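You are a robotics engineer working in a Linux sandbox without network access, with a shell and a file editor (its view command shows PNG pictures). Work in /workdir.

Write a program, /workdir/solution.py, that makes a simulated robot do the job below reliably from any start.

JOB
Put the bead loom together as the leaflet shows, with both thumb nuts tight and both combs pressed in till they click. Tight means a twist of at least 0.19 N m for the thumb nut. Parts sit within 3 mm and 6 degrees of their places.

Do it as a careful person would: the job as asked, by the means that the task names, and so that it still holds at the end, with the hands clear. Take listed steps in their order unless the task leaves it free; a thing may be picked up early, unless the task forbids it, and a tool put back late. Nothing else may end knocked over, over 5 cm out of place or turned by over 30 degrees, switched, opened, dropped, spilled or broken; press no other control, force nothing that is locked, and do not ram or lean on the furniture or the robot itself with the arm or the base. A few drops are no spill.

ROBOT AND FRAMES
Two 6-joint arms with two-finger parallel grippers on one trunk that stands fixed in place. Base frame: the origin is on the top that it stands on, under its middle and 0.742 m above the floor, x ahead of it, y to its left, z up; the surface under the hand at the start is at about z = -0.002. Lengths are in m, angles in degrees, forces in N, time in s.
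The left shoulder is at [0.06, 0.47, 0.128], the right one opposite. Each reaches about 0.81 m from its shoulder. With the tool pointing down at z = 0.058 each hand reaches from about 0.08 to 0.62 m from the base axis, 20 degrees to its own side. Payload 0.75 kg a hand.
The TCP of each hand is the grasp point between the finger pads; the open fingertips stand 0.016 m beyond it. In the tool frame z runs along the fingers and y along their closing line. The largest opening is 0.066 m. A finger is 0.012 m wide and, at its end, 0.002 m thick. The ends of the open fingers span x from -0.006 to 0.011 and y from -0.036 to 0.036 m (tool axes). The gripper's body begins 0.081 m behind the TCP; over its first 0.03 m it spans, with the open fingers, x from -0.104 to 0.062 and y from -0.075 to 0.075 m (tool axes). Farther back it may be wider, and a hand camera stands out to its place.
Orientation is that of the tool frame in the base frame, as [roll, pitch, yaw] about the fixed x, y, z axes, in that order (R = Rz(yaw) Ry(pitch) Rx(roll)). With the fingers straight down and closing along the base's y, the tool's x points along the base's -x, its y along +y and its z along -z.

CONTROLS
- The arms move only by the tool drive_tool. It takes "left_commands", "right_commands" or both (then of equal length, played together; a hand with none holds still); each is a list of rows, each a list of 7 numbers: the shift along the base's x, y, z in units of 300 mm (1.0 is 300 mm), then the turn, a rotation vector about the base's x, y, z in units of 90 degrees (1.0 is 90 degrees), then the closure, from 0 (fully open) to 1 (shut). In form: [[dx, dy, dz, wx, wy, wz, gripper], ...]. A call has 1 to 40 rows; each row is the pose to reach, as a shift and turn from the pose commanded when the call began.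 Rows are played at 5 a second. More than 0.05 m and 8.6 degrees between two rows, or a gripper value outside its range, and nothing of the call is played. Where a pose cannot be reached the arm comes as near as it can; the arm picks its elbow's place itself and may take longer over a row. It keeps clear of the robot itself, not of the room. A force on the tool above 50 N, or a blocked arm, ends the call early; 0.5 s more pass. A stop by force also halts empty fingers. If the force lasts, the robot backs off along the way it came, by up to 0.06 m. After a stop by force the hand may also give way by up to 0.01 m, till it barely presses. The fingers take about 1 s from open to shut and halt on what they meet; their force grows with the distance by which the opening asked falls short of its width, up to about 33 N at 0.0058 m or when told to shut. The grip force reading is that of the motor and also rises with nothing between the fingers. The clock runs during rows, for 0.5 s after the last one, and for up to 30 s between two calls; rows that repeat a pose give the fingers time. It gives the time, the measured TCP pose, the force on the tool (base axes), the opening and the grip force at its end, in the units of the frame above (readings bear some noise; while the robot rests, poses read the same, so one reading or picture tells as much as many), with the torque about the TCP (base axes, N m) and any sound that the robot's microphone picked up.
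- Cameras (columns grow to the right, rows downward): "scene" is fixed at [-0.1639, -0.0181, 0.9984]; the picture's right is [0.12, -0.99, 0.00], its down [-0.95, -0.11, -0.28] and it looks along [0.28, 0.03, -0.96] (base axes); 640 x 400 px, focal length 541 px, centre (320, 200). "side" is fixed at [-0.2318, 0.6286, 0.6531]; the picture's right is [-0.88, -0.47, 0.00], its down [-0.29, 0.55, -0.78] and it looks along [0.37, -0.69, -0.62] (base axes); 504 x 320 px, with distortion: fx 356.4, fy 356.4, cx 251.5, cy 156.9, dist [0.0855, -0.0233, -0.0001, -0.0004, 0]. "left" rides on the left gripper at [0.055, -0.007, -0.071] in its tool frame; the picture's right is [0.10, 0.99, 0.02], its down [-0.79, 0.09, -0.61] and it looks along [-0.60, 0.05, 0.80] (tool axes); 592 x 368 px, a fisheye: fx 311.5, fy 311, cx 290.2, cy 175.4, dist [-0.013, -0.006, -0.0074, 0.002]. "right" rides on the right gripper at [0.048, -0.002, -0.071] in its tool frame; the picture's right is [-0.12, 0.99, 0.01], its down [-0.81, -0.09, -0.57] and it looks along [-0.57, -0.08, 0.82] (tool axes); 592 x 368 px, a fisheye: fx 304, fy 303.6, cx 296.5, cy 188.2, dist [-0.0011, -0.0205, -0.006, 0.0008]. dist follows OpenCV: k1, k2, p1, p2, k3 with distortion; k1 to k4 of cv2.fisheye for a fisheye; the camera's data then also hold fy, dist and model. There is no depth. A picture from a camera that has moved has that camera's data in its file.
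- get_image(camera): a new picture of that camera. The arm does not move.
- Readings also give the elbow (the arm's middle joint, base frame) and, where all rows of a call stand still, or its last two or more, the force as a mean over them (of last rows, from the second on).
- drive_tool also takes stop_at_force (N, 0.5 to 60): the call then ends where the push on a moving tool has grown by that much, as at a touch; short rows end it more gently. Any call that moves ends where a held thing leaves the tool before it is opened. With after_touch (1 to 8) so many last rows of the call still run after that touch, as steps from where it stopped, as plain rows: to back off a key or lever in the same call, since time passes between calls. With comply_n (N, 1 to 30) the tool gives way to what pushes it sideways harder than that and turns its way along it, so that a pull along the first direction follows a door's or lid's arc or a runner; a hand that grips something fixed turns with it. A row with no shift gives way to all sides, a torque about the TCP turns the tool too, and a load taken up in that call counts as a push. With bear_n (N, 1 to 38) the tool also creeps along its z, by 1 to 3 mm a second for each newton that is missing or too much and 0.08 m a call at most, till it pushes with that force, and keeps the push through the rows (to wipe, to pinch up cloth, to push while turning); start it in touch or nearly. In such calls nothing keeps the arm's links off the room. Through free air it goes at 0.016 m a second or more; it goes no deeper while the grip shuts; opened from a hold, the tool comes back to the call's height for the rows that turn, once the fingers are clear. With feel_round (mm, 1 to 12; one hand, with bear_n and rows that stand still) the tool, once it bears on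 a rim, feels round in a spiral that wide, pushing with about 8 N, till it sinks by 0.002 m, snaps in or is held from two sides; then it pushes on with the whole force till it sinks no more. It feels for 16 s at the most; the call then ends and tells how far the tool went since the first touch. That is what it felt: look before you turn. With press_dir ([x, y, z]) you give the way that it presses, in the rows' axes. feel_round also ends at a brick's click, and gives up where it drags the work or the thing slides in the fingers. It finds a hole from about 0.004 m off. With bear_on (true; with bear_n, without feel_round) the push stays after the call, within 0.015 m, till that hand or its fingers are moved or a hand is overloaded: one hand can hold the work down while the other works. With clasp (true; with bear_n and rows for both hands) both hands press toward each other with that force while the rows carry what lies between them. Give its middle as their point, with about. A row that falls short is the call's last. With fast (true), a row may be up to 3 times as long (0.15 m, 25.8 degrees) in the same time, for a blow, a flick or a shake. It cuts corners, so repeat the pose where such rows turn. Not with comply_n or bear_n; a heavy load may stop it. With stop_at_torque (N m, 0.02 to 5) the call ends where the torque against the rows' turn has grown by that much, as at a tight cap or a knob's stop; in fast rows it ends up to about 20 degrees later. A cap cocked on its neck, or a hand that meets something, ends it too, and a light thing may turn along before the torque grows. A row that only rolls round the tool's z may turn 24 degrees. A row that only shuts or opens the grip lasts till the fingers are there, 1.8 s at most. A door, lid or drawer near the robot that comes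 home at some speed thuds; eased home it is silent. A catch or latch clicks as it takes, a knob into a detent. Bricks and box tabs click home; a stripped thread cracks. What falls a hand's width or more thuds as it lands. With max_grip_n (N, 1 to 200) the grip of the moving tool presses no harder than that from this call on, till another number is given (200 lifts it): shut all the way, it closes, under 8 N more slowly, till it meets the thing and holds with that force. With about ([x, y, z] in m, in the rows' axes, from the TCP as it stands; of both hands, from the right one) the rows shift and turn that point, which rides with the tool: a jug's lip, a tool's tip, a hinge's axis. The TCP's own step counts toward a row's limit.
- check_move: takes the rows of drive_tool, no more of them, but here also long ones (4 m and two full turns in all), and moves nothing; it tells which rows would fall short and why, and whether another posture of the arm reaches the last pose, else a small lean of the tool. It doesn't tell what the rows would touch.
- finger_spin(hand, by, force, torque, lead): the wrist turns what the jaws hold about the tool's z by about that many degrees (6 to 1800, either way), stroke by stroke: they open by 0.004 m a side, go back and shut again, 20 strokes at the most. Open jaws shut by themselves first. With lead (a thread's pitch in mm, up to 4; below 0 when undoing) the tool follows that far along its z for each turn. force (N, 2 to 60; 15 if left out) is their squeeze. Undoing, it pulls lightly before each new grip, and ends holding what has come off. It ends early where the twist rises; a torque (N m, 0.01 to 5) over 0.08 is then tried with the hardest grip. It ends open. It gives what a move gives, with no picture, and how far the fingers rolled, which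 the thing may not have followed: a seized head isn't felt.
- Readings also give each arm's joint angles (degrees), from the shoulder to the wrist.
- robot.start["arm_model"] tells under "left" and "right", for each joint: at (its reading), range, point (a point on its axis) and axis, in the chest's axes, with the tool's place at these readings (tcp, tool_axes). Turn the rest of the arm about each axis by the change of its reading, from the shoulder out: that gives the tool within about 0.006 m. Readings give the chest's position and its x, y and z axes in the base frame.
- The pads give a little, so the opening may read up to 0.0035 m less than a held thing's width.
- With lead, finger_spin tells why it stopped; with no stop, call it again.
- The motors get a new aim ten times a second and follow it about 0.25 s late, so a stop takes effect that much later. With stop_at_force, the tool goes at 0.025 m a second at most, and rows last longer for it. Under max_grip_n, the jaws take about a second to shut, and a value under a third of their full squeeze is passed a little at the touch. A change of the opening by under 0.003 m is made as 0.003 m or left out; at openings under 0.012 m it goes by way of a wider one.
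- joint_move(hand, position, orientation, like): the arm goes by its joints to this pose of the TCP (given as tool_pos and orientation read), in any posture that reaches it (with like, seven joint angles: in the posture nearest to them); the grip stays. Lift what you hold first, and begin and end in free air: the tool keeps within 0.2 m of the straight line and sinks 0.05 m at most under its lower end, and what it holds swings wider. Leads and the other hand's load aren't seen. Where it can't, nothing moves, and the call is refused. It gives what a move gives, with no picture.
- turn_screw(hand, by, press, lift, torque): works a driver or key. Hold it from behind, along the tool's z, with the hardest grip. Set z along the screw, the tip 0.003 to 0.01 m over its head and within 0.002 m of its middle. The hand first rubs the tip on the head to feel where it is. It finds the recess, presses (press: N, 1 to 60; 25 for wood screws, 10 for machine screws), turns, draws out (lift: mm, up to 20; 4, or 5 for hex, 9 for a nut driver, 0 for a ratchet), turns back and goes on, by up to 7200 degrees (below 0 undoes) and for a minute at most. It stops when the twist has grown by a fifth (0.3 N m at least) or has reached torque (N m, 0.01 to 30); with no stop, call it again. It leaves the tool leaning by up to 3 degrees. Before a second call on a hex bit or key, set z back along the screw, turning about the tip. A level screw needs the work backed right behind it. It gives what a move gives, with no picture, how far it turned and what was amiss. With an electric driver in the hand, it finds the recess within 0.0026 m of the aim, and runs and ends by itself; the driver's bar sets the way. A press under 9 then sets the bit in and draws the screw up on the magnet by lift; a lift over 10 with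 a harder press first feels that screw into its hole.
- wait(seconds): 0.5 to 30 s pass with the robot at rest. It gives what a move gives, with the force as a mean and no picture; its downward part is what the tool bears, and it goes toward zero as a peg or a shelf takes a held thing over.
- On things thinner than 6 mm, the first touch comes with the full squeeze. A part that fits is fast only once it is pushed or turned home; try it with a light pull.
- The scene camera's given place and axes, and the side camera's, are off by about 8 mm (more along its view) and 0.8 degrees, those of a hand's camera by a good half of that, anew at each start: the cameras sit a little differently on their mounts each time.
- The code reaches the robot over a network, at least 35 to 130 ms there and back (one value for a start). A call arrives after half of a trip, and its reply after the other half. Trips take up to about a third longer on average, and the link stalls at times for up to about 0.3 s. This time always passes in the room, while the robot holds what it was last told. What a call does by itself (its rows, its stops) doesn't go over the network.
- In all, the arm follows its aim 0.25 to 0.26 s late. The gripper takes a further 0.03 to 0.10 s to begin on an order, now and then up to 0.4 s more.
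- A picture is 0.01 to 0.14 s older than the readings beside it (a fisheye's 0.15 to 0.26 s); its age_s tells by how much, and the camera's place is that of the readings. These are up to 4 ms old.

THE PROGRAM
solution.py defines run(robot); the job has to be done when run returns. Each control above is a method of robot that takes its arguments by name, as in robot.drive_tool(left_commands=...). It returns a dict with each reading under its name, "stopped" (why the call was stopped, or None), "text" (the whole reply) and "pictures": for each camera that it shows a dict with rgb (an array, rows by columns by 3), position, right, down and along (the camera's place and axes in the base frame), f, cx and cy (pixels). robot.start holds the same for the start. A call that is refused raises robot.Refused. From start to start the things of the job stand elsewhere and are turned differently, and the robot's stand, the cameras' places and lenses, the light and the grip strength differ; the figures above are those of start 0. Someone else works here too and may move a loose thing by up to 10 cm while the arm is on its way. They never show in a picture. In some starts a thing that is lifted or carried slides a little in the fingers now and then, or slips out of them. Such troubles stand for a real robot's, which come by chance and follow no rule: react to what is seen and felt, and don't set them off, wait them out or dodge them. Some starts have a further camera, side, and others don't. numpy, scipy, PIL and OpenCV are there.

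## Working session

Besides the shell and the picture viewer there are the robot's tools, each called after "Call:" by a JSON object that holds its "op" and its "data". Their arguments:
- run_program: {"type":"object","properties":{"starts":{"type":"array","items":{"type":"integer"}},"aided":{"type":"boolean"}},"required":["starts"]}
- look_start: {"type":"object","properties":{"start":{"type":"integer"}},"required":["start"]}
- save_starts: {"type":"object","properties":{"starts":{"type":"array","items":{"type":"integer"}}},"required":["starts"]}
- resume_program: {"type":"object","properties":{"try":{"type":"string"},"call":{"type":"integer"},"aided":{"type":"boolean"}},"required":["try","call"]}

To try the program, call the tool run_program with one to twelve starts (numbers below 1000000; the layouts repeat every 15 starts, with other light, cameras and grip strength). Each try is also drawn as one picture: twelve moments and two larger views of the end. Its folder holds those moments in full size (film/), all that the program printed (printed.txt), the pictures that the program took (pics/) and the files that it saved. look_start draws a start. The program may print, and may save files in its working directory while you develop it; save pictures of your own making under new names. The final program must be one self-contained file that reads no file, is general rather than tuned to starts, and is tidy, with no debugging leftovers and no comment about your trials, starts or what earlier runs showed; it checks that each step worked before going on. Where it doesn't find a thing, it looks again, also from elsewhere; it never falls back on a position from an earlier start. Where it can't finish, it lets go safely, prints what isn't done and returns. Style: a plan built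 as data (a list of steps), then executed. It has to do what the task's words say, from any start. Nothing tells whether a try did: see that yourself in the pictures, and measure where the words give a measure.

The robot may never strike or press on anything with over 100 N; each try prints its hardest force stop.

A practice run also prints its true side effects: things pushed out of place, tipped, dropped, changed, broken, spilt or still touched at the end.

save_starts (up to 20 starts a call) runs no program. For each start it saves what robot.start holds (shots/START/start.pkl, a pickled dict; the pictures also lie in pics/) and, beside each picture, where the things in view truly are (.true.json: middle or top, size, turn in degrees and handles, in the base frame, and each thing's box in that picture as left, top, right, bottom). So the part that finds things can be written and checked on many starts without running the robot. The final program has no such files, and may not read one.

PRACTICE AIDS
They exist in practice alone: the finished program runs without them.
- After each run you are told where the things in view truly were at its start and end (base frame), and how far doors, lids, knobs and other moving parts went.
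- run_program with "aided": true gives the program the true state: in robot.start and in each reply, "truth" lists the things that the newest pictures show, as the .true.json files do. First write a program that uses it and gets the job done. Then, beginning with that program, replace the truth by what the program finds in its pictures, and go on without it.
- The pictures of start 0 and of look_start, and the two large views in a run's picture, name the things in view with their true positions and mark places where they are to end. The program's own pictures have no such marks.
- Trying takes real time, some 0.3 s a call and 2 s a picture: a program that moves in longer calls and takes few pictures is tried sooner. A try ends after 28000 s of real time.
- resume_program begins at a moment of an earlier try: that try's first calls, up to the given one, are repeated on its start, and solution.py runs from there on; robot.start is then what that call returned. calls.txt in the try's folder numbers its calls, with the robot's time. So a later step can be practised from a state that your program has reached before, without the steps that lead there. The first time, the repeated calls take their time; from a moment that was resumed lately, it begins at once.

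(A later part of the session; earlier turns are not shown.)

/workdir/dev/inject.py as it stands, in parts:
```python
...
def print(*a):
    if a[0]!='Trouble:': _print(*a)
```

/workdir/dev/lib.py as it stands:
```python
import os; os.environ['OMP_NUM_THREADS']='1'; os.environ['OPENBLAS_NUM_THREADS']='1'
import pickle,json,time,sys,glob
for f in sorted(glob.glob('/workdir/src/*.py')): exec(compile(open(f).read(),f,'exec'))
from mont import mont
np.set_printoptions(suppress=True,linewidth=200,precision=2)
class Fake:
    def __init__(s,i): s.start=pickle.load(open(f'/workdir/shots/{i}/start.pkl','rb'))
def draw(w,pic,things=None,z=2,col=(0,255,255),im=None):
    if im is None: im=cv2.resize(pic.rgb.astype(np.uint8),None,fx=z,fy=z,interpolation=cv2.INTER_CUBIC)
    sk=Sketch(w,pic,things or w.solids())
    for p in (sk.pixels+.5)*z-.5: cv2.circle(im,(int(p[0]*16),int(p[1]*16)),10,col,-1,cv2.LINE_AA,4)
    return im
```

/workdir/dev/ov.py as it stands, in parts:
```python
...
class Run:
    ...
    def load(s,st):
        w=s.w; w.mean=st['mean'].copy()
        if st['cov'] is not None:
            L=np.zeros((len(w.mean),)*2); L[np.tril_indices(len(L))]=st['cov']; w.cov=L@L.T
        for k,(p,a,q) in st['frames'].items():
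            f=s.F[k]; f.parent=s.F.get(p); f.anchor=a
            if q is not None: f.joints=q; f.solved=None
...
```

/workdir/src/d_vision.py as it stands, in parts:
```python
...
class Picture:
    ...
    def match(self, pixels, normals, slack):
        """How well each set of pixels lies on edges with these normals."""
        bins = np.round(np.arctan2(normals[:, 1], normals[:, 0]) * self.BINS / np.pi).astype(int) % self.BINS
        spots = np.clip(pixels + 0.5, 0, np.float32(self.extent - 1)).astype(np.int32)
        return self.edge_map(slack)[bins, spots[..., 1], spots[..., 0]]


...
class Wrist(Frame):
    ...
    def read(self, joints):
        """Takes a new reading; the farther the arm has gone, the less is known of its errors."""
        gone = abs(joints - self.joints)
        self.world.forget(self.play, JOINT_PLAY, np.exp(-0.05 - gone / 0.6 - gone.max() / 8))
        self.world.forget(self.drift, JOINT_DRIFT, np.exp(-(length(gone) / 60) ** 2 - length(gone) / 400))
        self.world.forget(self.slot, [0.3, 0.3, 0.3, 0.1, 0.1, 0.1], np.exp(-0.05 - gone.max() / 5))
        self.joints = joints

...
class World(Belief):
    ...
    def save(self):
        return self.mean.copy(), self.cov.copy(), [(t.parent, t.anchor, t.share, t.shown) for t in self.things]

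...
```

```bash
cd /workdir && cat src/d_vision.py; cat dev/inject.py; cat build.sh; cat dev/br.py
```

```text
# ---------------------------------------------------------------- pictures

class Picture:
    """One camera picture: its lens, its colours and its edges."""

    BINS = 8

    def __init__(self, camera, data):
        self.camera = camera
        self.rgb = np.asarray(data["rgb"], np.float32)
        self.extent = np.array(self.rgb.shape[1::-1])
        self.given = pose(np.multiply(data["position"], 1000))
        self.given[:3, :3] = Rotation.from_matrix(np.c_[data["right"], data["down"], data["along"]]).as_matrix()
        self.focal = np.array([data["f"], data.get("fy", data["f"])])
        self.centre = np.array([data["cx"], data["cy"]])
        self.fisheye = data.get("model") == "fisheye"
        self.dist = np.r_[data.get("dist", []), np.zeros(5)]
        mix = np.float32([[0.4, 0.45, 0.15], [0.6, 0, -0.6], [0.35, -0.7, 0.35]])
        smooth = cv2.GaussianBlur(self.rgb @ mix.T, (0, 0), 0.6)
        light = cv2.GaussianBlur(smooth[..., 0], (0, 0), 8)[..., None] + 40
        self.slopes = [cv2.Scharr(smooth, -1, *order) / (32 * light) for order in ((1, 0), (0, 1))]
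        self.faint = max(0.012, 2.2 * float(np.median(length(self.slopes[0][::3, ::3]))))
        self.maps = {}

    def project(self, points):
        """Pixels of points that are given in the camera's frame."""
        k = self.dist
        if self.fisheye:
            angle = np.minimum(np.arctan2(length(points[:, :2]), points[:, 2]), 1.35)
            plane = unit(points[:, :2]) * (angle * np.polyval([*k[3::-1], 1], angle ** 2))[:, None]
        else:
            plane = points[:, :2] / np.maximum(points[:, 2:], 1)
            square = np.minimum(length(plane) ** 2, 1.5)
            plane = plane * np.polyval([k[4], k[1], k[0], 1], square)[:, None]
        return plane * self.focal + self.centre

    def shows(self, pixels):
        inside = np.all((pixels > 4) & (pixels < self.extent - 5), axis=1)
        return inside & (length((pixels - self.centre) / self.focal) < (0.9 if self.fisheye else 9))

    @staticmethod
    def sample(image, pixels):
        return cv2.remap(image, np.float32(pixels), None, cv2.INTER_LINEAR)

    def erase(self, pixels, normals, hulls):
        """Rubs out the edges that run through these pixels, and all edges inside these hulls."""
        mask = np.zeros(self.rgb.shape[:2], np.uint8)
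        along = normals[:, ::-1] * [3, -3]
        cv2.polylines(mask, np.int32(np.stack([pixels - along, pixels + along], axis=1) + 0.5), False, 1, 3)
        for hull in hulls:
            cv2.fillConvexPoly(mask, cv2.convexHull(np.int32(hull)), 1)
        self.slopes, self.maps = [slope * (mask == 0)[..., None] for slope in self.slopes], {}

    def crossings(self, pixels, normals, reach):
        """The edges met along each normal: their distances and strengths (0 to 1)."""
        steps = np.arange(-reach - 0.5, reach + 0.6, 0.5)
        line = pixels[:, None] + steps[:, None] * normals[:, None]
        aside = (normals[:, ::-1] * [1.5, -1.5])[:, None]
        slope = length(sum(self.sample(image, line + k * aside) * normals[:, axis, None, None]
                           for axis, image in enumerate(self.slopes) for k in (-1, 0, 1))) / 3
        before, here, after = slope[:, :-2], slope[:, 1:-1], slope[:, 2:]
        peak = (here > before) & (here >= after)
        fine = np.where(peak, 0.25 * (after - before) / np.maximum(2 * here - before - after, 1e-9), 0)
        rival = cv2.dilate(here, np.ones((1, 11), np.uint8))
        strength = here ** 2 / (here ** 2 + self.faint ** 2) * np.sqrt(here / (rival + 1e-9))
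        return steps[1:-1] + fine, peak * strength

    def edge_map(self, slack):
        """For each direction, how well an edge is met within slack pixels, less what chance gives."""
        if slack not in self.maps:
            maps = []
            size = 2 * int(slack) + 1
            for angle in np.arange(self.BINS) * np.pi / self.BINS:
                c, s = float(np.cos(angle)), float(np.sin(angle))
                if (0, angle) not in self.maps:
                    across, along = (cv2.blur(cv2.transform((a * self.slopes[0] + b * self.slopes[1]) ** 2,
                                                            np.ones((1, 3))), (3, 3)) for a, b in ((c, s), (-s, c)))
                    self.maps[0, angle] = across / (across + 4 * along + (1.7 * self.faint) ** 2)
                near = cv2.dilate(self.maps[0, angle], cv2.getStructuringElement(cv2.MORPH_ELLIPSE, (size, size)))
                near = cv2.GaussianBlur(near, (0, 0), 0.3 + 0.6 * slack) - 0.5 * cv2.blur(near, (41, 41))
                near[[0, -1]] = near[:, [0, -1]] = 0.1
                maps.append(near)
            self.maps[slack] = np.array(maps)
        return self.maps[slack]

    def match(self, pixels, normals, slack):
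        """How well each set of pixels lies on edges with these normals."""
        bins = np.round(np.arctan2(normals[:, 1], normals[:, 0]) * self.BINS / np.pi).astype(int) % self.BINS
        spots = np.clip(pixels + 0.5, 0, np.float32(self.extent - 1)).astype(np.int32)
        return self.edge_map(slack)[bins, spots[..., 1], spots[..., 0]]


# ---------------------------------------------------------------- what is known

class Frame:
    """A pose that hangs on a parent, with six unknown numbers of correction in the filter."""

    def __init__(self, world, shape=None, name="", sized=False):
        self.world, self.shape, self.name, self.sized = world, shape, name, sized
        self.slot = world.allot(np.zeros(6))
        self.parent, self.anchor = None, np.eye(4)
        self.share = self.shown = 0
        self.lost = False

    def put(self, parent, local, spread):
        """Starts afresh from this pose in the parent's frame, as unsure as spread says."""
        self.parent, self.anchor = parent, local
        self.world.forget(self.slot, spread)

    def loosen(self, spread, pivot=(0, 0, 0)):
        """Allows for a move of unknown size; its turn is about the pivot, a point of this frame."""
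        mix = np.eye(6)
        mix[:3, 3:] = RAD * np.cross(np.eye(3), self.local[:3, :3] @ np.multiply(pivot, self.scale))
        self.world.cov[self.slot, self.slot] += mix @ np.diag(np.square(spread)) @ mix.T

    @property
    def known(self):
        return not self.lost and (self.parent is None or self.parent.known)

    @property
    def middle(self):
        return apply(self.pose, self.shape.middle * self.scale)

    @property
    def points(self):
        """Points on the shape's edges, in this frame and at true size."""
        return self.shape.outline(np.full(3, 500))[0][::3] * self.scale

    @property
    def scale(self):
        return self.world.size if self.sized else 1.0

    @property
    def local(self):
        return nudged(self.anchor, self.world.mean[self.slot])

    @property
    def pose(self):
        return self.locate()[0]

    def at(self, local):
        """The base frame's view of a pose that is given in this frame, at nominal size."""
        T = local.copy()
        T[:3, 3] *= self.scale
        return self.pose @ T

    def view(self, T):
        """The inverse of at."""
        local = inv(self.pose) @ T
        local[:3, 3] /= self.scale
        return local

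    def locate(self):
        """The pose, and its twist for each unknown of the filter."""
        local = self.local
        outer, twists = np.eye(4), np.zeros((6, len(self.world.mean)))
        if self.parent:
            outer, twists = self.parent.locate()
            if self.parent.sized:
                twists[:3, 0] += outer[:3, :3] @ local[:3, 3]
                local[:3, 3] *= self.world.size
        T = outer @ local
        twists[:, self.slot] = free_twists(outer[:3, :3], T[:3, 3])
        return T, twists


class Wrist(Frame):
    """The true place of a tool: its reading, moved by the joints' unknown errors."""

    def __init__(self, world, chain):
        super().__init__(world)
        self.chain = chain
        self.offsets = world.allot([1.5, 1.5, 1.5, 2.5, 2.5, 2.5])
        self.drift = world.allot(JOINT_DRIFT)
        self.play = world.allot(JOINT_PLAY)
        self.joints, self.solved, self.twists = chain.zero, None, None

    def read(self, joints):
        """Takes a new reading; the farther the arm has gone, the less is known of its errors."""
        gone = abs(joints - self.joints)
        self.world.forget(self.play, JOINT_PLAY, np.exp(-0.05 - gone / 0.6 - gone.max() / 8))
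        self.world.forget(self.drift, JOINT_DRIFT, np.exp(-(length(gone) / 60) ** 2 - length(gone) / 400))
        self.world.forget(self.slot, [0.3, 0.3, 0.3, 0.1, 0.1, 0.1], np.exp(-0.05 - gone.max() / 5))
        self.joints = joints

    @property
    def errors(self):
        return sum(self.world.mean[slot] for slot in (self.offsets, self.drift, self.play))

    def locate(self):
        joints = self.joints + self.errors
        if not np.array_equal(joints, self.solved):
            self.solved, (self.anchor, self.twists) = joints, self.chain.forward(joints)
        T, twists = super().locate()
        for slot in (self.offsets, self.drift, self.play):
            twists[:, slot] = self.twists
        return T, twists

    def joints_for(self, T, near, *how):
        """The joint readings at which the tool truly has this pose."""
        return self.chain.solve(nudged(T, -self.world.mean[self.slot]), near + self.errors, *how) - self.errors


class Sketch:
    """The visible edges of some things in a picture, and how they move with the unknowns."""

    def __init__(self, world, picture, things):
        camera, camera_twists = world.cameras[picture.camera].locate()
        eye, back = camera[:3, 3], inv(camera)
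        parts, self.motions = [], []
        for index, thing in enumerate(things):
            T, twists = thing.locate()
            points, steps, numbers = thing.shape.outline(apply(inv(T), eye) / thing.scale)
            arms = points @ T[:3, :3].T
            parts.append((T[:3, 3] + arms * thing.scale, steps @ T[:3, :3].T * thing.scale, arms * thing.sized,
                          numbers + 200 * index, np.full(len(points), index), np.arange(len(points))))
            self.motions.append(twists - camera_twists)
        columns = [np.concatenate(column) for column in zip(*parts)]
        points, owners = columns[0], columns[4]
        seen = picture.shows(picture.project(apply(back, points)))
        for other in world.solids():
            into = inv(other.pose)
            own = owners[seen] == (things.index(other) if other in things else -1)
            margin = np.where(own, -0.15, -0.15 if other.sized else 0.5)[:, None]
            lifted = points[seen] + unit(eye - points[seen]) * np.where(own, 0, 1.5)[:, None]
            seen[seen] = ~other.shape.hides(apply(into, eye) / other.scale, apply(into, lifted) / other.scale, margin)
        self.points, steps, self.growth, self.edges, self.owners, self.index = [column[seen] for column in columns]
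        self.pixels = picture.project(apply(back, self.points))
        self.lens = np.stack([picture.project(apply(back, self.points + 0.01 * axis)) - self.pixels
                              for axis in np.eye(3)], axis=2) / 0.01
        tangents = np.einsum("nij,nj->ni", self.lens, steps)
        self.normals = unit(tangents[:, ::-1] * [1, -1])
        self.weights = np.minimum(length(tangents) / 4, 1.5)

    def rates(self, directions):
        """How far each pixel moves along its direction for a unit of each unknown."""
        pull = np.einsum("nij,ni->nj", self.lens, np.broadcast_to(directions, self.pixels.shape))
        wrench = np.hstack([pull, np.cross(self.points, pull)])
        rates = np.vstack([wrench[self.owners == index] @ motion for index, motion in enumerate(self.motions)])
        rates[:, 0] += (pull * self.growth).sum(1)
        return rates


class Belief:
    """The mean and covariance of some unknowns."""

    def __init__(self):
        self.mean, self.cov = np.zeros(0), np.zeros((0, 0))

    def allot(self, spread):
        slot = slice(len(self.mean), len(self.mean) + len(spread))
        self.mean, self.cov = np.pad(self.mean, (0, len(spread))), np.pad(self.cov, (0, len(spread)))
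        self.forget(slot, spread)
        return slot

    def forget(self, slot, spread, keep=0.0):
        """Lets some unknowns fade toward zero with this spread; keep is the share that stays."""
        keep = np.broadcast_to(keep, len(spread))
        self.mean[slot] *= keep
        self.cov[slot] *= keep[:, None]
        self.cov[:, slot] *= keep
        self.cov[slot, slot] += np.diag((1 - keep ** 2) * np.square(spread) + 1e-8)


class World(Belief):
    """The filter of all places and errors. Its first unknown is the parts' size."""

    def __init__(self):
        super().__init__()
        self.allot([0.06])
        self.cameras, self.things = {}, []
        self.random = np.random.default_rng(0)

    @property
    def size(self):
        return 1 + self.mean[0]

    def solids(self):
        return [thing for thing in self.things if thing.parent and thing.known]

    def guesses(self, picture, things, root, count):
        """Likely corrections, in units of the spread, from a search that goes from coarse to fine."""
        sketch = Sketch(self, picture, things)
        if len(sketch.pixels) < 8:
            return []
        _, sizes, ways = np.linalg.svd(sketch.rates(sketch.normals) @ root, full_matrices=False)
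        sizes = sizes / np.sqrt(len(sketch.pixels))
        if sizes[0] < 1.2:
            return []
        ways, sizes = ways[sizes > 0.3][:9], sizes[sizes > 0.3][:9]
        total = np.cumsum(sketch.weights)
        some = np.searchsorted(total, np.linspace(0, total[-1], 160, endpoint=False))
        basis = np.stack([sketch.rates(axis)[some] @ root @ ways.T for axis in np.eye(2)], axis=1)
        basis, pixels = np.float32(basis.reshape(-1, len(sizes)).T), np.float32(sketch.pixels[some])
        slacks = [6, 3, 1.5, 0.7]
        while len(slacks) > 1 and np.prod(1 + 2 * sizes / slacks[1]) < 5000:
            slacks.pop(0)
        tries = int(np.clip(8 * np.prod(1 + 2 * sizes / slacks[0]), 500, 30000))
        crowd = 1.2 * self.random.standard_normal((tries, len(sizes)))

        def merit(trials, slack):
            moved = pixels + (np.float32(trials) @ basis).reshape(len(trials), -1, 2)
            return picture.match(moved, sketch.normals[some], slack).mean(1) - 0.003 * (trials ** 2).sum(1)

        crowd = crowd[np.argsort(-merit(crowd, slacks[0]))[:60]]
        for slack in np.repeat(slacks, 3):
            noise = self.random.standard_normal((len(crowd), 24, len(sizes))) * np.minimum(0.5 * slack / sizes, 0.5)
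            noise[:, 0] = 0
            trials = crowd[:, None] + noise
            merits = merit(trials.reshape(-1, len(sizes)), slack).reshape(len(crowd), -1)
            order = np.argsort(-merits.max(1))[:max(20, int(0.85 * len(crowd)))]
            crowd = trials[order, merits.argmax(1)[order]]
        best = []
        for guess in crowd:
            if all(length((guess - other) * sizes) > 2 for other in best):
                best.append(guess)
        return [guess @ ways for guess in best[:count]]

    def settle(self, picture, things, prior, root, guess):
        """Pulls the model's edges onto the picture's, starting from a guess."""
        information = np.eye(len(guess))
        for widths in ((2.0, 1.6, 1.3), (1.1, 0.9, 0.8), (0.7, 0.7)):
            self.mean, origin = prior + root @ guess, guess
            sketch = Sketch(self, picture, things)
            if len(sketch.pixels) < 8:
                return -np.inf, 0 * guess, np.eye(len(guess)), np.zeros((2, len(things)))
            rates = sketch.rates(sketch.normals) @ root
            offsets, strengths = picture.crossings(sketch.pixels, sketch.normals, round(2.5 * widths[0]) + 1)
            for width in widths:
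                odds = strengths * np.exp(-0.5 * ((offsets - (rates @ (guess - origin))[:, None]) / width) ** 2)
                goals = (odds * offsets).sum(1) / (odds.sum(1) + 1e-9)
                trust = sketch.weights * odds.sum(1) / (odds.sum(1) + 0.25)
                weights = trust / (0.5 * width ** 2 + 0.03 * np.bincount(sketch.edges, trust)[sketch.edges])
                information = np.eye(len(guess)) + rates.T @ (rates * weights[:, None])
                guess = np.linalg.solve(information, rates.T @ (weights * (goals + rates @ origin)))
        met, shown = (np.bincount(sketch.owners, w, len(things)) for w in (sketch.weights * odds.max(1), sketch.weights))
        merit = (met.sum() + 3) / (shown.sum() + 15) - 0.003 * min(guess @ guess, 20 + 0.3 * guess @ guess)
        self.last = sketch, goals, trust, weights  #DEV
        return merit, guess, information, np.array([met / (shown + 1e-9), shown])

    def fit(self, picture, things, least=0.4, enough=0.6, count=3):
        """Corrects the filter by these things' edges, if enough are met; notes each one's share met."""
        prior, root = self.mean.copy(), np.linalg.cholesky(self.cov + 1e-10 * np.eye(len(self.cov)))
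        results, guess = [self.settle(picture, things, prior, root, 0 * prior)], 0 * prior
        for spread in (1, 0.5, 0.3):
            self.mean = prior + root @ guess
            starts = [guess + spread * start for start in self.guesses(picture, things, spread * root, count)]
            results += [self.settle(picture, things, prior, root, start) for start in starts]
            merit, guess, information, (shares, shown) = max(results, key=lambda result: result[0])
            if merit > enough:
                break
        self.mean = prior
        if merit > least:
            self.mean = prior + root @ guess
            self.cov = root @ np.linalg.solve(information, root.T)
        for thing, share, amount in zip(things, shares, shown):
            thing.share, thing.shown = share * (merit > least), amount
        self.report = merit, shares, shown, guess @ guess  #DEV
        return merit

    def save(self):
        return self.mean.copy(), self.cov.copy(), [(t.parent, t.anchor, t.share, t.shown) for t in self.things]

    def restore(self, saved):
        self.mean, self.cov = saved[0].copy(), saved[1].copy()
        for thing, state in zip(self.things, saved[2]):
            thing.parent, thing.anchor, thing.share, thing.shown = state


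# ---- development: dropped parts
_rng=np.random.default_rng(); _D={'left':None,'done':set()}; _P={'end':.25,'nut':.5,'comb':.5,'roller':.5,'spool':.8}
PLAN=[s for s in PLAN if s.action=='fit']; ATTEMPTS=5; ROUNDS=1
_call=Bench.call
def _call2(b,control,**k):
    side='left' if 'left_commands' in k else 'right'; arm=b.arms[side]; rows=k[side+'_commands']
    if arm.load and arm.load.name not in _D['done']:
        _D['done'].add(arm.load.name); _D['left']=int(_rng.integers(4,28)) if _rng.random()<_P[arm.load.name.split()[1]] else None
    if arm.load and _D['left'] is not None and 'bear_n' not in k:
        if _D['left']<len(rows):
            n=_D['left']+1; _D['left']=None; last=rows[n-1]
            k[side+'_commands']=rows[:n]+[last[:6]+[1-(arm.width+7)/66]]*4+[last]*5
            b.log('INJECT',arm.load.name); r=_call(b,control,**k); r['stopped']='the thing left the tool'; r['text']+=' left the tool'; return r
        _D['left']-=len(rows)
    return _call(b,control,**k)
Bench.call=_call2
_att=Job.attempt
def _att2(j,step):
    if step.part not in('end','spool') and not j.parts[step.side,'end'].seated: return True
    if not _att(j,step): j.log('TROUBLE GAVE UP'); j.safely(j.let_go,j.arms[step.side])
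    return True
Job.attempt=_att2
_print=print
def print(*a):
    if a[0]!='Trouble:': _print(*a)
#!/bin/bash
cd /workdir
if [ "$1" = final ]; then cat src/*.py | grep -v -e '#DEV' -e '\.log("' > solution.py
elif [ "$1" = drop ]; then cat src/*.py dev/hook.py dev/inject.py > solution.py
else cat src/*.py dev/hook.py > solution.py; fi
python3 -c "import solution"
python3 dev/lint.py
# brief trace: br.py run from to  -> compact
import sys,re,glob
d=sorted(glob.glob(f'/workdir/runs/*{sys.argv[1]}'))[-1]; L=re.sub(r"(, )?['\"]hardest press[^\]]*?['\"](?=[,\]])",'',open(d+'/trace.txt').read()).replace('[]','').split('\n'); opt=sys.argv[4] if len(sys.argv)>4 else ''
a=next(i for i,l in enumerate(L) if re.search(sys.argv[2],l)); b=next((i for i,l in enumerate(L) if i>a and re.search(sys.argv[3],l)),len(L))
out=[]
def nums(s): return re.sub(r'(-?\d+\.\d*)',lambda m:f'{float(m.group(1)):.1f}',re.sub(r'\s+',' ',s).replace('[ ','[').replace(' ]',']'))
for l in L[a:b]:
    s=l.strip()
    if s.startswith('# '):
        if s.startswith('# short') and 's' not in opt: continue
        if s.startswith('# at') and 'a' not in opt: continue
        out.append(('\n' if re.match('# (STEP|sweep|TROUBLE)',s) else '')+nums(s[2:]))
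    elif s.startswith('TRUE'):
        m=re.match(r"TRUE \('(.*?)', \((.*?)\), (.*?), (.*?)\)",s)
        if 'T' in opt or ('B' in opt and 'base' in m.group(1)): out.append(f"<{m.group(1).split()[-1]} {','.join(str(round(float(x)*1e3)) for x in m.group(2).split(','))} {float(m.group(3)):.0f} {m.group(4)}>")
    elif s.startswith('fit'):
        if 'f' in opt: out.append(s)
    elif ' image ' in s: out.append('P'+s.split()[-1])
    elif re.match(r'\d+ check',s): out.append('c')
    elif re.match(r'\d+ ',s):
        m=re.match(r'(\d+) +(\S+)(.*?) t=\S+ p=\[(.*?)\] F=\[(.*?)\] Mz=(\S+) w=(\S+) (.*)',s+' ')
        if not m: out.append(s[:200]); continue
        n,h,o,p,F,Mz,w,rest=m.groups(); rest=re.sub(r'stopped in row (\d+) \(\w+ hand\): ',r'STOP\1 ',rest).strip()[:90]
        if 'v' in opt: out.append(f"\n{n}:{h.split('=')[-1]}{o} ({','.join(f'{float(x)*1e3:.1f}' for x in p.split(','))}) F({','.join(f'{float(x):.0f}' for x in F.split(','))}) M{Mz} w{float(w)*1e3:.1f} {rest}")
        elif 'torque' in o: out.append(f"{n}:M{Mz} w{float(w)*1e3:.1f} {rest}".strip())
        elif 'bear' in o or rest: out.append(f"{n}:{o.strip()} F{F.split(',')[2]} {rest}".strip())
    else: out.append(s)
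print(' | '.join(out))
```

```bash
cd /workdir && ls runs | tail -8; for r in 20 21 22 25; do d=$(ls -d runs/*014*_$r | tail -1); echo == $d; grep -n -i "TRUE ('.*leaflet" $d/trace.txt | awk '{ $1=$1; print }' | cut -c1-110 | awk -F'TRUE' '{k=$2; if(k!=p) print; p=k}' | head -8; done; cat dev/hook.py | head -70
```

```text
013_start19
013_start24
014_start20
014_start21
014_start22
014_start23
014_start25
014_start26
==
==
==
==


# ---- development logging
import pickle as _pk, time as _tm, traceback as _tb
np.set_printoptions(suppress=True,linewidth=200,precision=2)
_T=[]; _S=[]; _G={'n':0,'truth':None,'t':0}
def _log(self,*a): _T.append('    # '+' '.join(str(np.round(x,2)) if isinstance(x,(float,np.floating)) else str(x) for x in a))
Job.log=_log
class _Rec:
    def __init__(s,r): s.r=r; s.start=r.start; s.Refused=r.Refused; s.seen={}; s.truth(r.start,True)
    def truth(s,o,quiet=False):
        for t in o.get('truth') or []:
            k=(t['name'],tuple(t['centre']),t['yaw'],t['tilt'])
            if k not in s.seen and not quiet: _T.append(f"      TRUE {k}")
            s.seen[k]=1
    def __getattr__(s,name):
        def f(**k):
            if _G['n']>1500 or _tm.time()-_G.setdefault('t0',_tm.time())>7000: raise RuntimeError('dev limit')
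            _G['n']+=1; h=k.get('hand') or ('left' if 'left_commands' in k else 'right')
            a={x:(len(v) if x.endswith('commands') else v) for x,v in k.items()}
            try: o=getattr(s.r,name)(**k)
            except Exception as e: _T.append(f"{_G['n']} {name} {a} REFUSED {e}"); raise
            if name=='get_image': _T.append(f"{_G['n']} image {k['camera']} pic {len(_S)}"); _S.append(dict(data={x:v for x,v in o['pictures'][k['camera']].items() if x!='rgb'},cam=k['camera'],fits=[]))
            elif name=='check_move': _T.append(f"{_G['n']} check {o['text'][:150]}")
            else:
                extra=[l for l in o['text'].split('\n') if not l.startswith(('time','left_','right_','chest','left joints','right joints','stopped','stops so far','hardest press'))]
                _G['t']=o.get('time',_G['t']); a=' '.join(f"{x.replace('_commands','')}={v}" for x,v in a.items())
                _T.append(f"{_G['n']} {name.replace('drive_tool','')} {a} t={o.get('time')} p={o.get(h+'_tool_pos')} F={o.get(h+'_contact_force')} Mz={o.get(h+'_moment',[0]*3)[2]} w={o.get(h+'_grip_width')} {(o['stopped'] or '').replace('; the commanded pose is now the measured one',' [sync]')} {extra or ''}")
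            s.truth(o); return o
        return f
def _frames(w):
    F=list(w.things)+list(w.cameras.values())
    for f in F:
        if f.parent and f.parent not in F: F.append(f.parent)
    return F
def _state(w,cov):
    return dict(mean=w.mean.copy(),cov=np.linalg.cholesky(w.cov+1e-10*np.eye(len(w.cov)))[np.tril_indices(len(w.cov))].astype(np.float32) if cov else None,
        frames={f.slot.start:(f.parent.slot.start if f.parent else None,f.anchor.copy(),getattr(f,'joints',None)) for f in _frames(w)})
_fit=World.fit
def _fit2(w,picture,things,*a,**k):
    first=bool(_S) and not _S[-1]['fits']; before=_state(w,first); t=_tm.time()
    m=_fit(w,picture,things,*a,**k); r=w.report
    if _S and len(_S[-1]['fits'])<4: _S[-1]['fits'].append(([f.name for f in things],before))
    if _S: _S[-1]['after']=_state(w,False)
    _T.append(f"      fit {r[0]:.2f} chi {r[3]:.0f} s={w.size:.3f} "+' '.join(f"{f.name.replace('right ','R').replace('left ','L')}:{s:.2f}/{n:.0f}" for f,s,n in zip(things,r[1],r[2]) if n>3)+f" ({_tm.time()-t:.1f}s)")
    return m
World.fit=_fit2
_J=[]; _go=Arm.go
def _go2(a,*g,**k):
    q=a.wrist.joints.copy(); r=_go(a,*g,**k); _J.append((_G['n'],a.side,k,q,a.wrist.joints.copy(),a.aim.copy(),a.wound.copy(),None)); return r
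Arm.go=_go2
_run=run
def run(robot):
    t=_tm.time()
    try: _run(_Rec(robot))
    except Exception: _T.append(_tb.format_exc()); print(_T[-1][-600:])
    finally:
        open('trace.txt','w').write('\n'.join(_T)+'\n')
        st={k:v for k,v in robot.start.items() if k!='pictures'}; st['pictures']={c:{x:v for x,v in p.items() if x!='rgb'} for c,p in robot.start['pictures'].items()}
        _pk.dump((st,_S),open('snap.pkl','wb')); _pk.dump(_J,open('joints.pkl','wb')); print('real',round(_tm.time()-t))ls: cannot access 'runs/*014*_20': No such file or directory
grep: /trace.txt: No such file or directory
ls: cannot access 'runs/*014*_21': No such file or directory
grep: /trace.txt: No such file or directory
ls: cannot access 'runs/*014*_22': No such file or directory
grep: /trace.txt: No such file or directory
ls: cannot access 'runs/*014*_25': No such file or directory
grep: /trace.txt: No such file or directory
```

```bash
cd /workdir && for r in 20 21 22 25; do d=runs/014_start$r; echo == $d; grep -n -i "TRUE ('[^']*leaflet" $d/trace.txt | cut -c1-120 | head -8; done
```

```text
== runs/014_start20
2178:      TRUE ('loom leaflet', (0.411, -0.037, 0.131), -93.0, 0)
2184:      TRUE ('loom leaflet', (0.414, -0.036, 0.131), -92.0, 0)
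2188:      TRUE ('loom leaflet', (0.416, -0.037, 0.131), -92.0, 0)
2199:      TRUE ('loom leaflet', (0.417, -0.036, 0.131), -92.0, 0)
2205:      TRUE ('loom leaflet', (0.419, -0.035, 0.131), -92.0, 0)
2210:      TRUE ('loom leaflet', (0.42, -0.035, 0.131), -92.0, 0)
2213:      TRUE ('loom leaflet', (0.421, -0.034, 0.131), -92.0, 0)
2218:      TRUE ('loom leaflet', (0.422, -0.034, 0.131), -92.0, 0)
== runs/014_start21
944:      TRUE ('loom leaflet', (0.488, 0.041, 0.131), -76.0, 0)
== runs/014_start22
1993:      TRUE ('loom leaflet', (0.411, 0.069, 0.13), -87.0, 0)
1995:      TRUE ('loom leaflet', (0.456, 0.061, 0.13), -97.0, 0)
2206:      TRUE ('loom leaflet', (0.565, 0.034, 0.13), -107.0, 0)
2216:      TRUE ('loom leaflet', (0.569, 0.032, 0.13), -107.0, 0)
== runs/014_start25
2066:      TRUE ('loom leaflet', (0.426, 0.011, 0.127), -86.0, 0)
2069:      TRUE ('loom leaflet', (0.427, 0.011, 0.127), -86.0, 0)
2311:      TRUE ('loom leaflet', (0.437, 0.013, 0.127), -85.0, 0)
2886:      TRUE ('loom leaflet', (0.451, 0.013, 0.127), -82.0, 0)
```

```bash
cd /workdir && f(){ sed -n "$2,$3p" runs/014_start$1/trace.txt | grep -v -e '^      fit' -e '# short' | sed -E "s/'hardest press[^']*'//" | cut -c1-170; echo; }; f 20 2165 2190; f 21 925 950; f 22 1975 1998; f 22 2195 2208; f 25 2055 2070; f 25 2300 2312; f 25 2875 2888
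```

```text
    # close [(0.65, 90), (0.62, 90), (0.61, 90), (0.5, 90), (0.47, 90)]
    # FOUND [266.04 -91.07  11.18] 35.23 89.82
469 check every row is in reach
    # chose 34.84 116.16 35.82 0.0
470  right=18 t=1291.4 p=[0.2844, -0.1129, 0.1071] F=[7.5, 7.3, -0.9] Mz=0.17 w=0.0655  
471  right=5 t=1293.0 p=[0.2893, -0.1141, 0.0777] F=[-6.2, -3.7, 14.1] Mz=-0.45 w=0.0651  
472 image right pic 119
    # look right spool 0.68 1
473  right=5 t=1295.1 p=[0.2775, -0.0985, 0.0518] F=[-9.5, -6.6, 19.2] Mz=-0.71 w=0.0429  
      TRUE ('loom leaflet', (0.411, -0.037, 0.131), -93.0, 0)
474 image right pic 120
    # look right spool 0.69 1
475  right=4 t=1296.9 p=[0.279, -0.0943, 0.0479] F=[-21.9, -17.3, 22.4] Mz=-1.07 w=0.0429  
      TRUE ('loom leaflet', (0.414, -0.036, 0.131), -92.0, 0)
    # TROUBLE the hand met something
    # STEP fit right spool
476  right=5 t=1298.5 p=[0.2845, -0.1053, 0.0694] F=[-0.4, 0.6, -6.2] Mz=-0.16 w=0.0429  
      TRUE ('loom leaflet', (0.416, -0.037, 0.131), -92.0, 0)
477  right=1 t=1299.5 p=[0.285, -0.1053, 0.0703] F=[2.1, 3.1, -5.0] Mz=0.08 w=0.0659  

    # close [(0.43, 90), (0.43, 90), (0.42, 90), (0.4, 90), (0.39, 90)]
    # FOUND [ 423.92 -183.6     3.62] 97.24 86.69
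235 check every row is in reach
    # chose 44.52 97.24 36.7 0.0
236  right=23 t=608.9 p=[0.4205, -0.1354, 0.0906] F=[0.1, -0.6, -5.0] Mz=0.07 w=0.0627 stopped in row 23 (right hand): the force on the tool passed its limit at 59 N (the
      TRUE ('loom leaflet', (0.488, 0.041, 0.131), -76.0, 0)
    # TROUBLE stopped in row 23 (right hand): the force on the tool passed its limit at 59 N (the readings are from after the stop); the commanded pose is now the measure
    # STEP fit right comb
237  right=6 t=610.8 p=[0.4201, -0.1247, 0.1411] F=[-10.7, -15.7, -4.7] Mz=0.13 w=0.0658  
238  right=1 t=611.6 p=[0.4201, -0.1247, 0.1412] F=[-11.3, -15.6, -5.2] Mz=0.11 w=0.0658  
239 check every row is in reach

    # close [(0.34, 90), (0.27, 90), (0.27, 90), (0.21, 90), (0.2, 90)]
    # FOUND [368.85 157.87  -2.4 ] 92.58 90.06
377 check every row is in reach
    # chose 52.13 -87.42 45.09 2.36
378  left=17 t=1439.2 p=[0.3218, 0.1771, 0.1424] F=[9.0, -6.4, 1.5] Mz=-0.16 w=0.0659  
      TRUE ('loom leaflet', (0.411, 0.069, 0.13), -87.0, 0)
379  left=12 t=1442.2 p=[0.3697, 0.2011, 0.0667] F=[1.9, -0.1, 6.2] Mz=-0.24 w=0.0659  
      TRUE ('loom leaflet', (0.456, 0.061, 0.13), -97.0, 0)
380 image left pic 115

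    # close [(0.39, 90), (0.38, 90), (0.36, 90), (0.35, 90), (0.28, 90)]
    # FOUND [482.3  181.62  -2.31] -92.35 89.12
404 check every row is in reach
    # chose 60.03 -92.35 34.13 0.85
405  left=21 t=1549.9 p=[0.4668, 0.143, 0.0493] F=[-16.0, 16.0, 2.2] Mz=-0.07 w=0.0659  
      TRUE ('loom leaflet', (0.565, 0.034, 0.13), -107.0, 0)
406 image left pic 126

    # close [(0.33, 90), (0.32, 90), (0.31, 90), (0.31, 90), (0.28, 90)]
    # FOUND [319.4  -67.96   9.59] -162.04 94.82
472 check every row is in reach
    # chose 27.62 97.4 40.83 0.0
473  right=18 t=1215.9 p=[0.3102, -0.11, 0.1264] F=[8.5, 7.4, -0.4] Mz=0.15 w=0.0659  
474  right=7 t=1217.8 p=[0.3203, -0.111, 0.0601] F=[1.1, 0.8, 5.2] Mz=0.16 w=0.0659  
      TRUE ('loom leaflet', (0.426, 0.011, 0.127), -86.0, 0)
475 image right pic 121
      TRUE ('loom leaflet', (0.427, 0.011, 0.127), -86.0, 0)

    # close [(0.38, 90), (0.34, 90), (0.1, 0), (0.08, 0), (0.08, 90)]
    # FOUND [356.22 -72.77   8.16] -177.37 89.06
503 check every row is in reach
    # chose 29.17 96.63 35.06 0.0
504  right=18 t=1325.1 p=[0.3361, -0.0631, 0.0606] F=[-6.5, -11.4, 2.9] Mz=-0.05 w=0.0659  
      TRUE ('loom leaflet', (0.437, 0.013, 0.127), -85.0, 0)

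    # close [(0.36, 90), (0.29, 90), (0.29, 90), (0.22, 90), (0.14, 90)]
    # FOUND [ 370.83 -106.21    8.6 ] -169.91 85.88
568 check every row is in reach
    # chose 33.95 102.39 31.88 0.0
569  right=19 t=1548.0 p=[0.3619, -0.0816, 0.0655] F=[-0.6, 0.7, 6.1] Mz=-0.02 w=0.0658  
      TRUE ('loom leaflet', (0.451, 0.013, 0.127), -82.0, 0)
570 image right pic 164
```

```bash
cd /workdir && cat shots/0/pics/000_scene.true.json 2>/dev/null | head -c 2500; ls shots shots/0 shots/0/pics | head -50
```

```text
{"time_s": 0.0, "things": [{"name": "loom base", "centre": [0.138, 0.01, 0.024], "size": [0.314, 0.094, 0.052], "yaw": -85.0, "tilt": 0, "foot_top_z": [-0.002, 0.05], "box": [234, 169, 400, 223]}, {"name": "loom end", "centre": [0.181, 0.246, 0.042], "size": [0.117, 0.059, 0.063], "yaw": 8.0, "tilt": 0, "foot_top_z": [0.01, 0.073], "box": [178, 123, 216, 190]}, {"name": "roller", "centre": [0.127, 0.32, 0.02], "size": [0.021, 0.063, 0.021], "yaw": -82.0, "tilt": 0, "foot_top_z": [0.01, 0.031], "box": [150, 165, 163, 198]}, {"name": "loom end", "centre": [0.236, -0.221, 0.042], "size": [0.117, 0.059, 0.063], "yaw": 1.0, "tilt": 0, "foot_top_z": [0.01, 0.073], "box": [425, 123, 463, 191]}, {"name": "roller", "centre": [0.194, -0.302, 0.02], "size": [0.021, 0.063, 0.021], "yaw": -89.0, "tilt": 0, "foot_top_z": [0.01, 0.031], "box": [476, 168, 488, 201]}, {"name": "thread spool", "centre": [0.283, -0.3, 0.031], "size": [0.029, 0.029, 0.042], "yaw": -89.0, "tilt": 0, "foot_top_z": [0.01, 0.052], "box": [473, 128, 495, 151]}, {"name": "warp comb", "centre": [0.056, 0.228, 0.022], "size": [0.005, 0.048, 0.023], "yaw": 8.0, "tilt": 0, "foot_top_z": [0.01, 0.033], "box": [183, 219, 211, 225]}, {"name": "thumb nut", "centre": [0.039, 0.307, 0.022], "size": [0.027, 0.027, 0.015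], "yaw": 98.0, "tilt": 0, "foot_top_z": [0.014, 0.029], "box": [145, 218, 161, 233]}, {"name": "warp comb", "centre": [0.109, -0.223, 0.022], "size": [0.005, 0.048, 0.023], "yaw": 1.0, "tilt": 0, "foot_top_z": [0.01, 0.033], "box": [425, 218, 453, 226]}, {"name": "thumb nut", "centre": [0.105, -0.304, 0.022], "size": [0.027, 0.027, 0.015], "yaw": 91.0, "tilt": 0, "foot_top_z": [0.014, 0.029], "box": [475, 221, 490, 236]}, {"name": "loom leaflet", "centre": [0.421, 0.037, 0.13], "size": [0.42, 0.193, 0.265], "yaw": -87.0, "tilt": 0, "foot_top_z": [-0.002, 0.263], "box": [205, 0, 432, 115]}, {"name": "right loom parts board", "centre": [0.193, -0.258, 0.008], "size": [0.157, 0.252, 0.021], "yaw": -89.0, "tilt": 0, "foot_top_z": [-0.002, 0.018], "box": [414, 122, 499, 252]}, {"name": "brooch back", "centre": [0.361, 0.37, 0.033], "size": [0.032, 0.032, 0.031], "yaw": -84.0, "tilt": 0, "foot_top_z": [0.018, 0.048], "box": [147, 62, 163, 77]}, {"name": "left loom parts board", "centre": [0.134, 0.276, 0.008], "size": [0.157, 0.252, 0.021], "yaw": -82.0, "tilt": 0, "foot_top_z": [-0.002, 0.018], "box": [136, 122, 224, 248]}, {"name": "wire jig plate", "centre": [0.451, -0.324, 0.006], "size": [0.237shots:
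0
1
10
11
12
13
14
2
3
4
5
6
7
8
9

shots/0:
pics
start.pkl

shots/0/pics:
000_left.json
000_left.png
000_left.true.json
000_right.json
000_right.png
000_right.true.json
000_scene.json
000_scene.png
000_scene.true.json
000_side.json
000_side.png
000_side.true.json
```

```bash
cd /workdir && python3 - <<'E'
import json,glob
for s in range(15):
    t=json.load(open(f'shots/{s}/pics/000_scene.true.json'))['things']
    known=('loom end','roller','thread spool','warp comb','thumb nut')
    print(s,' | '.join(f"{x['name'][-14:]} {[round(v*1e3) for v in x['centre'][:2]]} {x['yaw']:.0f}"+(f" {[round(v*1e3) for v in x['size']]}" if 'loom' not in x['name'] or 'leaf' in x['name'] else '') for x in t if x['name'] not in known and (x['centre'][0]<0.40 or 'leaf' in x['name']) and 'board' not in x['name']))
E
python3 -c "
from PIL import Image
a=Image.open('/workdir/shots/0/pics/000_scene.png');b=Image.open('/workdir/shots/0/pics/000_side.png')
m=Image.new('RGB',(1144,400));m.paste(a,(0,0));m.paste(b,(640,0));m.save('/tmp/m.jpg',quality=90)"; ls runs/014_start20 runs/014_start20/film
```

```text
0 loom base [138, 10] -85 | loom leaflet [421, 37] -87 [420, 193, 265] | brooch back [361, 370] -84 [32, 32, 31] | el bench block [361, 370] -84 [90, 90, 27]
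1 loom base [153, -4] -84 | loom leaflet [408, 47] -88 [420, 193, 265] | brooch back [376, 359] -86 [31, 31, 30] | el bench block [376, 359] -86 [88, 88, 26]
2 loom base [150, -29] -88 | loom leaflet [417, 5] -83 [420, 193, 265] | brooch back [385, 351] -87 [34, 34, 32] | el bench block [385, 351] -87 [95, 95, 29]
3 loom base [194, 11] -97 | loom leaflet [415, -8] -91 [420, 193, 265] | brooch back [398, 326] -91 [34, 34, 33] | el bench block [398, 326] -91 [97, 97, 29]
4 loom base [201, -7] -89 | loom leaflet [427, -39] -95 [420, 193, 265] | wire jig plate [387, -397] -95 [213, 133, 15]
5 loom base [123, -5] -96 | loom leaflet [409, -38] -93 [420, 193, 265] | brooch back [398, 308] -93 [31, 31, 30] | el bench block [398, 308] -93 [88, 88, 26] | wire jig plate [379, -392] -93 [234, 147, 16]
6 loom base [118, 21] -86 | loom leaflet [417, 11] -90 [420, 193, 265] | brooch back [388, 351] -90 [30, 30, 28] | el bench block [388, 351] -90 [84, 84, 25]
7 loom base [157, 26] -107 | loom leaflet [410, 69] -87 [420, 193, 265] | brooch back [366, 371] -86 [34, 34, 32] | el bench block [366, 371] -86 [95, 95, 29]
8 loom base [169, -32] -113 | loom leaflet [411, 25] -89 [420, 193, 265] | wire jig plate [371, -383] -95 [230, 144, 16]
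9 loom base [170, -5] -66 | loom leaflet [385, 0] -82 [420, 193, 265] | brooch back [336, 354] -84 [31, 31, 29] | el bench block [336, 354] -84 [86, 86, 26]
10 loom base [162, 30] -67 | loom leaflet [401, 9] -91 [420, 193, 265] | wire jig plate [395, -369] -93 [235, 147, 16]
11 loom base [183, -1] -99 | loom leaflet [420, -34] -91 [420, 193, 265]
12 loom base [157, 12] -112 | loom leaflet [411, 10] -91 [420, 193, 265] | brooch back [395, 323] -92 [32, 32, 31] | el bench block [395, 323] -92 [91, 91, 27] | wire jig plate [389, -377] -92 [235, 147, 16]
13 loom base [128, 12] -97 | loom leaflet [421, -9] -93 [420, 193, 265] | wire jig plate [395, -360] -93 [220, 137, 15]
14 loom base [178, 23] -98 | loom leaflet [421, 24] -93 [420, 193, 265] | wire jig plate [393, -358] -94 [229, 143, 16]
runs/014_start20:
calls.txt
film
film.png
joints.pkl
pics
printed.txt
snap.pkl
solution.py
trace.txt

runs/014_start20/film:
00_0s.png
01_37s.png
02_70s.png
03_118s.png
04_167s.png
05_233s.png
06_403s.png
07_532s.png
08_797s.png
09_1138s.png
10_1266s.png
11_1406s.png
```

View /tmp/m.jpg

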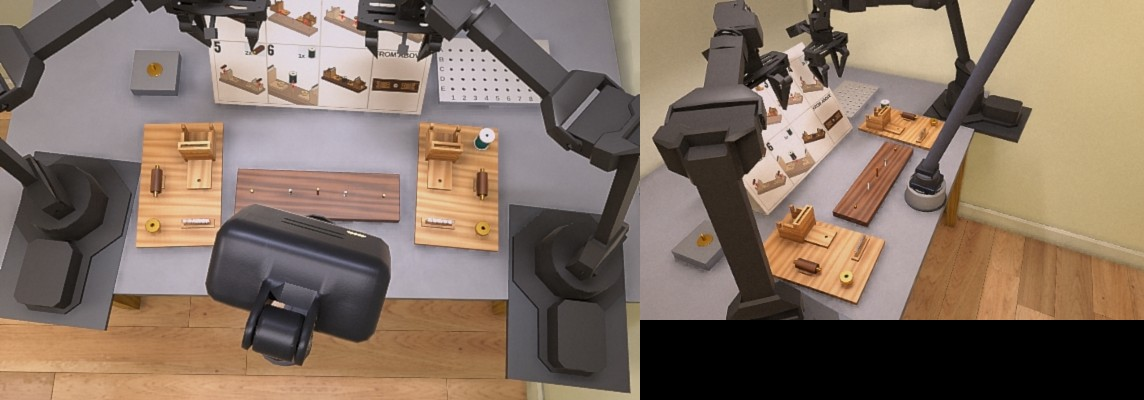

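```bash
cd /workdir && cat dev/t3.py; cat > dev/lost.py <<'E'
# for each TROUBLE ... slipped: where the part truly went and what the search said
import sys,re,glob
for d in sorted(glob.glob(f'/workdir/runs/{sys.argv[1]}*')):
    L=open(d+'/trace.txt').read().split('\n'); cur=None; out=[]
    nm={'nut':'thumb nut','comb':'warp comb','end':'loom end','roller':'roller','spool':'thread spool'}
    pic=None; n=0
    for l in L:
        s=l.strip()
        m=re.match(r'# STEP (\w+) (\w+) (\w+)',s)
        if m and cur and (m.group(2),m.group(3))!=cur: cur=None
        if m: n+=1
        m=re.match(r'# INJECT (\w+) (\w+)',s)
        if m and (len(sys.argv)<3 or m.group(2) in sys.argv[2]): cur=m.groups(); out.append(f'\n{d[-2:]} {cur[0][0]}{cur[1]}:'); n=0; last=None
        if ' image ' in s: pic=s.split()[-1]
        if not cur or n>int(sys.argv[3] if len(sys.argv)>3 else 1): continue
        m=re.match(r"TRUE \('(.*?)', \((.*?)\), (.*?), (.*?)\)",s)
        if m and m.group(1)==nm[cur[1]]:
            p=[round(float(x)*1e3) for x in m.group(2).split(',')]
            if p[2]<70 and (last is None or max(abs(a-b) for a,b in zip(p,last))>8) and sum('<' in o for o in out[-4:])<3: out.append(f"<{p} {float(m.group(3)):.0f} {m.group(4)}>".replace(', ',',')); last=p
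        if ' image ' in s: out.append('P'+pic)
        if re.match('# (likely|close|FOUND|BERTH|TROUBLE)',s):
            s=re.sub(r'\s+',' ',s[2:]); s=re.sub(r'(\d\d)\.\d+',r'\1',s)
            out.append(s[:16] if s.startswith('close') else s[:50])
    print(' '.join(out))
E
python3 dev/lost.py 014 nut
```

```text
from ov import *
def test(r,i,name,radius=170,off=(40,30,0),show=None):
    j,w=r.job,r.w; pic=r.pic(i); r.load(r.S[i]['fits'][0][1]); w.fit(pic,j.family(j.table)[1:])
    t=r.n[name]; mid=t.middle; T0=t.pose; t.lost=True; t0=time.time()
    res=j.search(pic,t,mid+off,radius); out=[]; seen=[]
    for k,(m,_,rest,st) in enumerate(res):
        w.restore(st); d=length(t.middle-mid)
        if k==0 and show is not None: t.lost=False; show.append(draw(w,pic,[t])); t.lost=True
        if not any(length(t.middle-x)<6 and a==rest.angle for x,a in seen): out.append(f"{m:.2f} d{d:.0f} a{rest.angle}"); seen.append((t.middle,rest.angle))
    t.lost=False; print(i,name,' | '.join(out[:4]),f'{time.time()-t0:.0f}s',flush=True)
if __name__=='__main__':
    r=Run(sys.argv[1]); ims=[]
    for a in eval(sys.argv[2]): test(r,*a,show=ims)
    mont(ims,min(3,len(ims)),'/tmp/m.jpg',.5)

20 rnut: <[86,-244,18] 83 180> TROUBLE the right nut slipped P24 P25 likely 0.24 [-190 -298 9.32] P26 close [(-inf, 90 P27 likely 0.2 [ 80 -348 20] P28 close [(0.13, 90 P29 P30 likely 0.2 [-100 -356 10] P31 close [(-0.2, 90 P32 likely 0.22 [143 183 21] P33 close [(0.2, 90) P34 close [(0.19, 90 TROUBLE the right nut is nowhere to be seen 
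20 lnut: <[130,44,41] 56 0> TROUBLE the left nut slipped P68 P69 BERTH 0.58 125

21 lnut: <[115,73,42] 80 0> TROUBLE the left nut slipped P36 P37 BERTH 0.61 124

22 rnut: <[137,-168,4] -48 180> TROUBLE the right nut slipped P26 likely 0.21 [186 -4.08 26] P27 close [(0.12, 90 P28 P29 P30 P31 likely 0.26 [ 139 -168 1.08] P32 close [(0.14, 90 P33 P34 close [(0.1, 90) TROUBLE the right nut is nowhere to be seen 
22 lnut: <[128,183,4] 39 180> TROUBLE the left nut slipped P64 P65 likely 0.33 [131 184 0.23] P66 close [(0.2, 90) P67 P68 P69 P70 likely 0.31 [ 139 -166 3.27] P71 close [(0.32, 18 likely 0.22 [ 86 -82 25] P72 close [(0.08, 90 P73 close [(0.26, 18 TROUBLE the left nut is nowhere to be seen

23 rnut: <[35,-305,12] 89 0> TROUBLE the right nut slipped P19 P20 P21 P22 P23 P24 TROUBLE the right nut is nowhere to be seen

25 lnut: <[130,329,12] 155 0> TROUBLE the left nut slipped P31 P32 likely 0.23 [128 328 10] P33 close [(0.29, 18 P34 P35 likely 0.21 [178 89 23. ] P36 close [(0.18, 90 P37 P38 P39 close [(0.22, 18 TROUBLE the left nut is nowhere to be seen

26 rnut: <[57,-294,22] -67 49> TROUBLE the right nut slipped P33 likely 0.32 [ 58 -295 25] P34 close [(0.24, 90 P35 P36 P37 P38 P39 P40 close [(0.27, 90 TROUBLE the right nut is nowhere to be seen 
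26 lnut: <[136,196,18] 64 0> TROUBLE the left nut slipped P69 P70 likely 0.24 [138 190 5.48] P71 close [(0.23, 0) P72 P73 P74 P75 P76 close [(0.24, 0) TROUBLE the left nut is nowhere to be seen
```

```bash
cd /workdir/dev && cat ov.py; ls ../runs/014_start22/pics | head -5; python3 - <<'E'
from ov import *
ims=[]
for r,ps in (('014_start22',[26,32,65,66]),('014_start25',[31,33]),('014_start26',[34,71]),('014_start20',[24]),('014_start23',[19,20])):
    R=Run(r)
    for p in ps: ims.append(np.uint8(R.pic(p).rgb))
from PIL import Image
m=Image.new('RGB',(444*4,276*3))
for i,a in enumerate(ims): m.paste(Image.fromarray(a).resize((444,276)),(444*(i%4),276*(i//4)))
m.save('/tmp/m.jpg',quality=88)
E
```

```text
from lib import *
from PIL import Image
class Run:
    def __init__(s,run):
        s.dir=sorted(glob.glob(f'/workdir/runs/*{run}'))[-1]; s.start,s.S=pickle.load(open(s.dir+'/snap.pkl','rb'))
        for c,p in s.start['pictures'].items(): p['rgb']=np.array(Image.open(f'{s.dir}/pics/000_{c}.png').convert('RGB'))
        s.files=sorted((f for f in glob.glob(s.dir+'/pics/*.png') if '/000_' not in f),key=lambda f:int(os.path.basename(f).split('_')[0]))
        s.job=j=Job(s); s.w=w=j.world
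        for c in('scene','side'):
            if len(w.mean)<len([x for x in s.S if 'after' in x][0]['after']['mean']): w.cameras[c]=Frame(w)
        s.F={f.slot.start:f for f in w.things+list(w.cameras.values())+[j.table]+[a.wrist for a in j.arms.values()]}
        s.n={f.name:f for f in w.things}
    def pic(s,i): return Picture(s.S[i]['cam'],dict(s.S[i]['data'],rgb=np.array(Image.open(s.files[i]).convert('RGB'))))
    def load(s,st):
        w=s.w; w.mean=st['mean'].copy()
        if st['cov'] is not None:
            L=np.zeros((len(w.mean),)*2); L[np.tril_indices(len(L))]=st['cov']; w.cov=L@L.T
        for k,(p,a,q) in st['frames'].items():
            f=s.F[k]; f.parent=s.F.get(p); f.anchor=a
            if q is not None: f.joints=q; f.solved=None
    def after(s,i):
        while 'after' not in s.S[i]: i-=1
        s.load(s.S[i]['after'])
if __name__=='__main__':
    r=Run(sys.argv[1]); idx=list(eval(sys.argv[2])); ims=[]; mode=sys.argv[3] if len(sys.argv)>3 else ''
    for i in idx:
        p=r.pic(i)
        if 'after' in r.S[i] and 'r' not in mode:
            r.load(r.S[i]['fits'][0][1] if 'b' in mode else r.S[i]['after']); im=draw(r.w,p)
        else: im=cv2.resize(p.rgb.astype(np.uint8),None,fx=2,fy=2,interpolation=cv2.INTER_CUBIC)
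        ims.append(im[60:500,300:880] if 'z' in mode else im)
    mont(ims,min(len(ims),3 if len(ims)!=4 else 2),'/tmp/m.jpg',1 if 'z' in mode else .55,labels=idx)
000_left.json
000_left.png
000_right.json
000_right.png
000_scene.json
```

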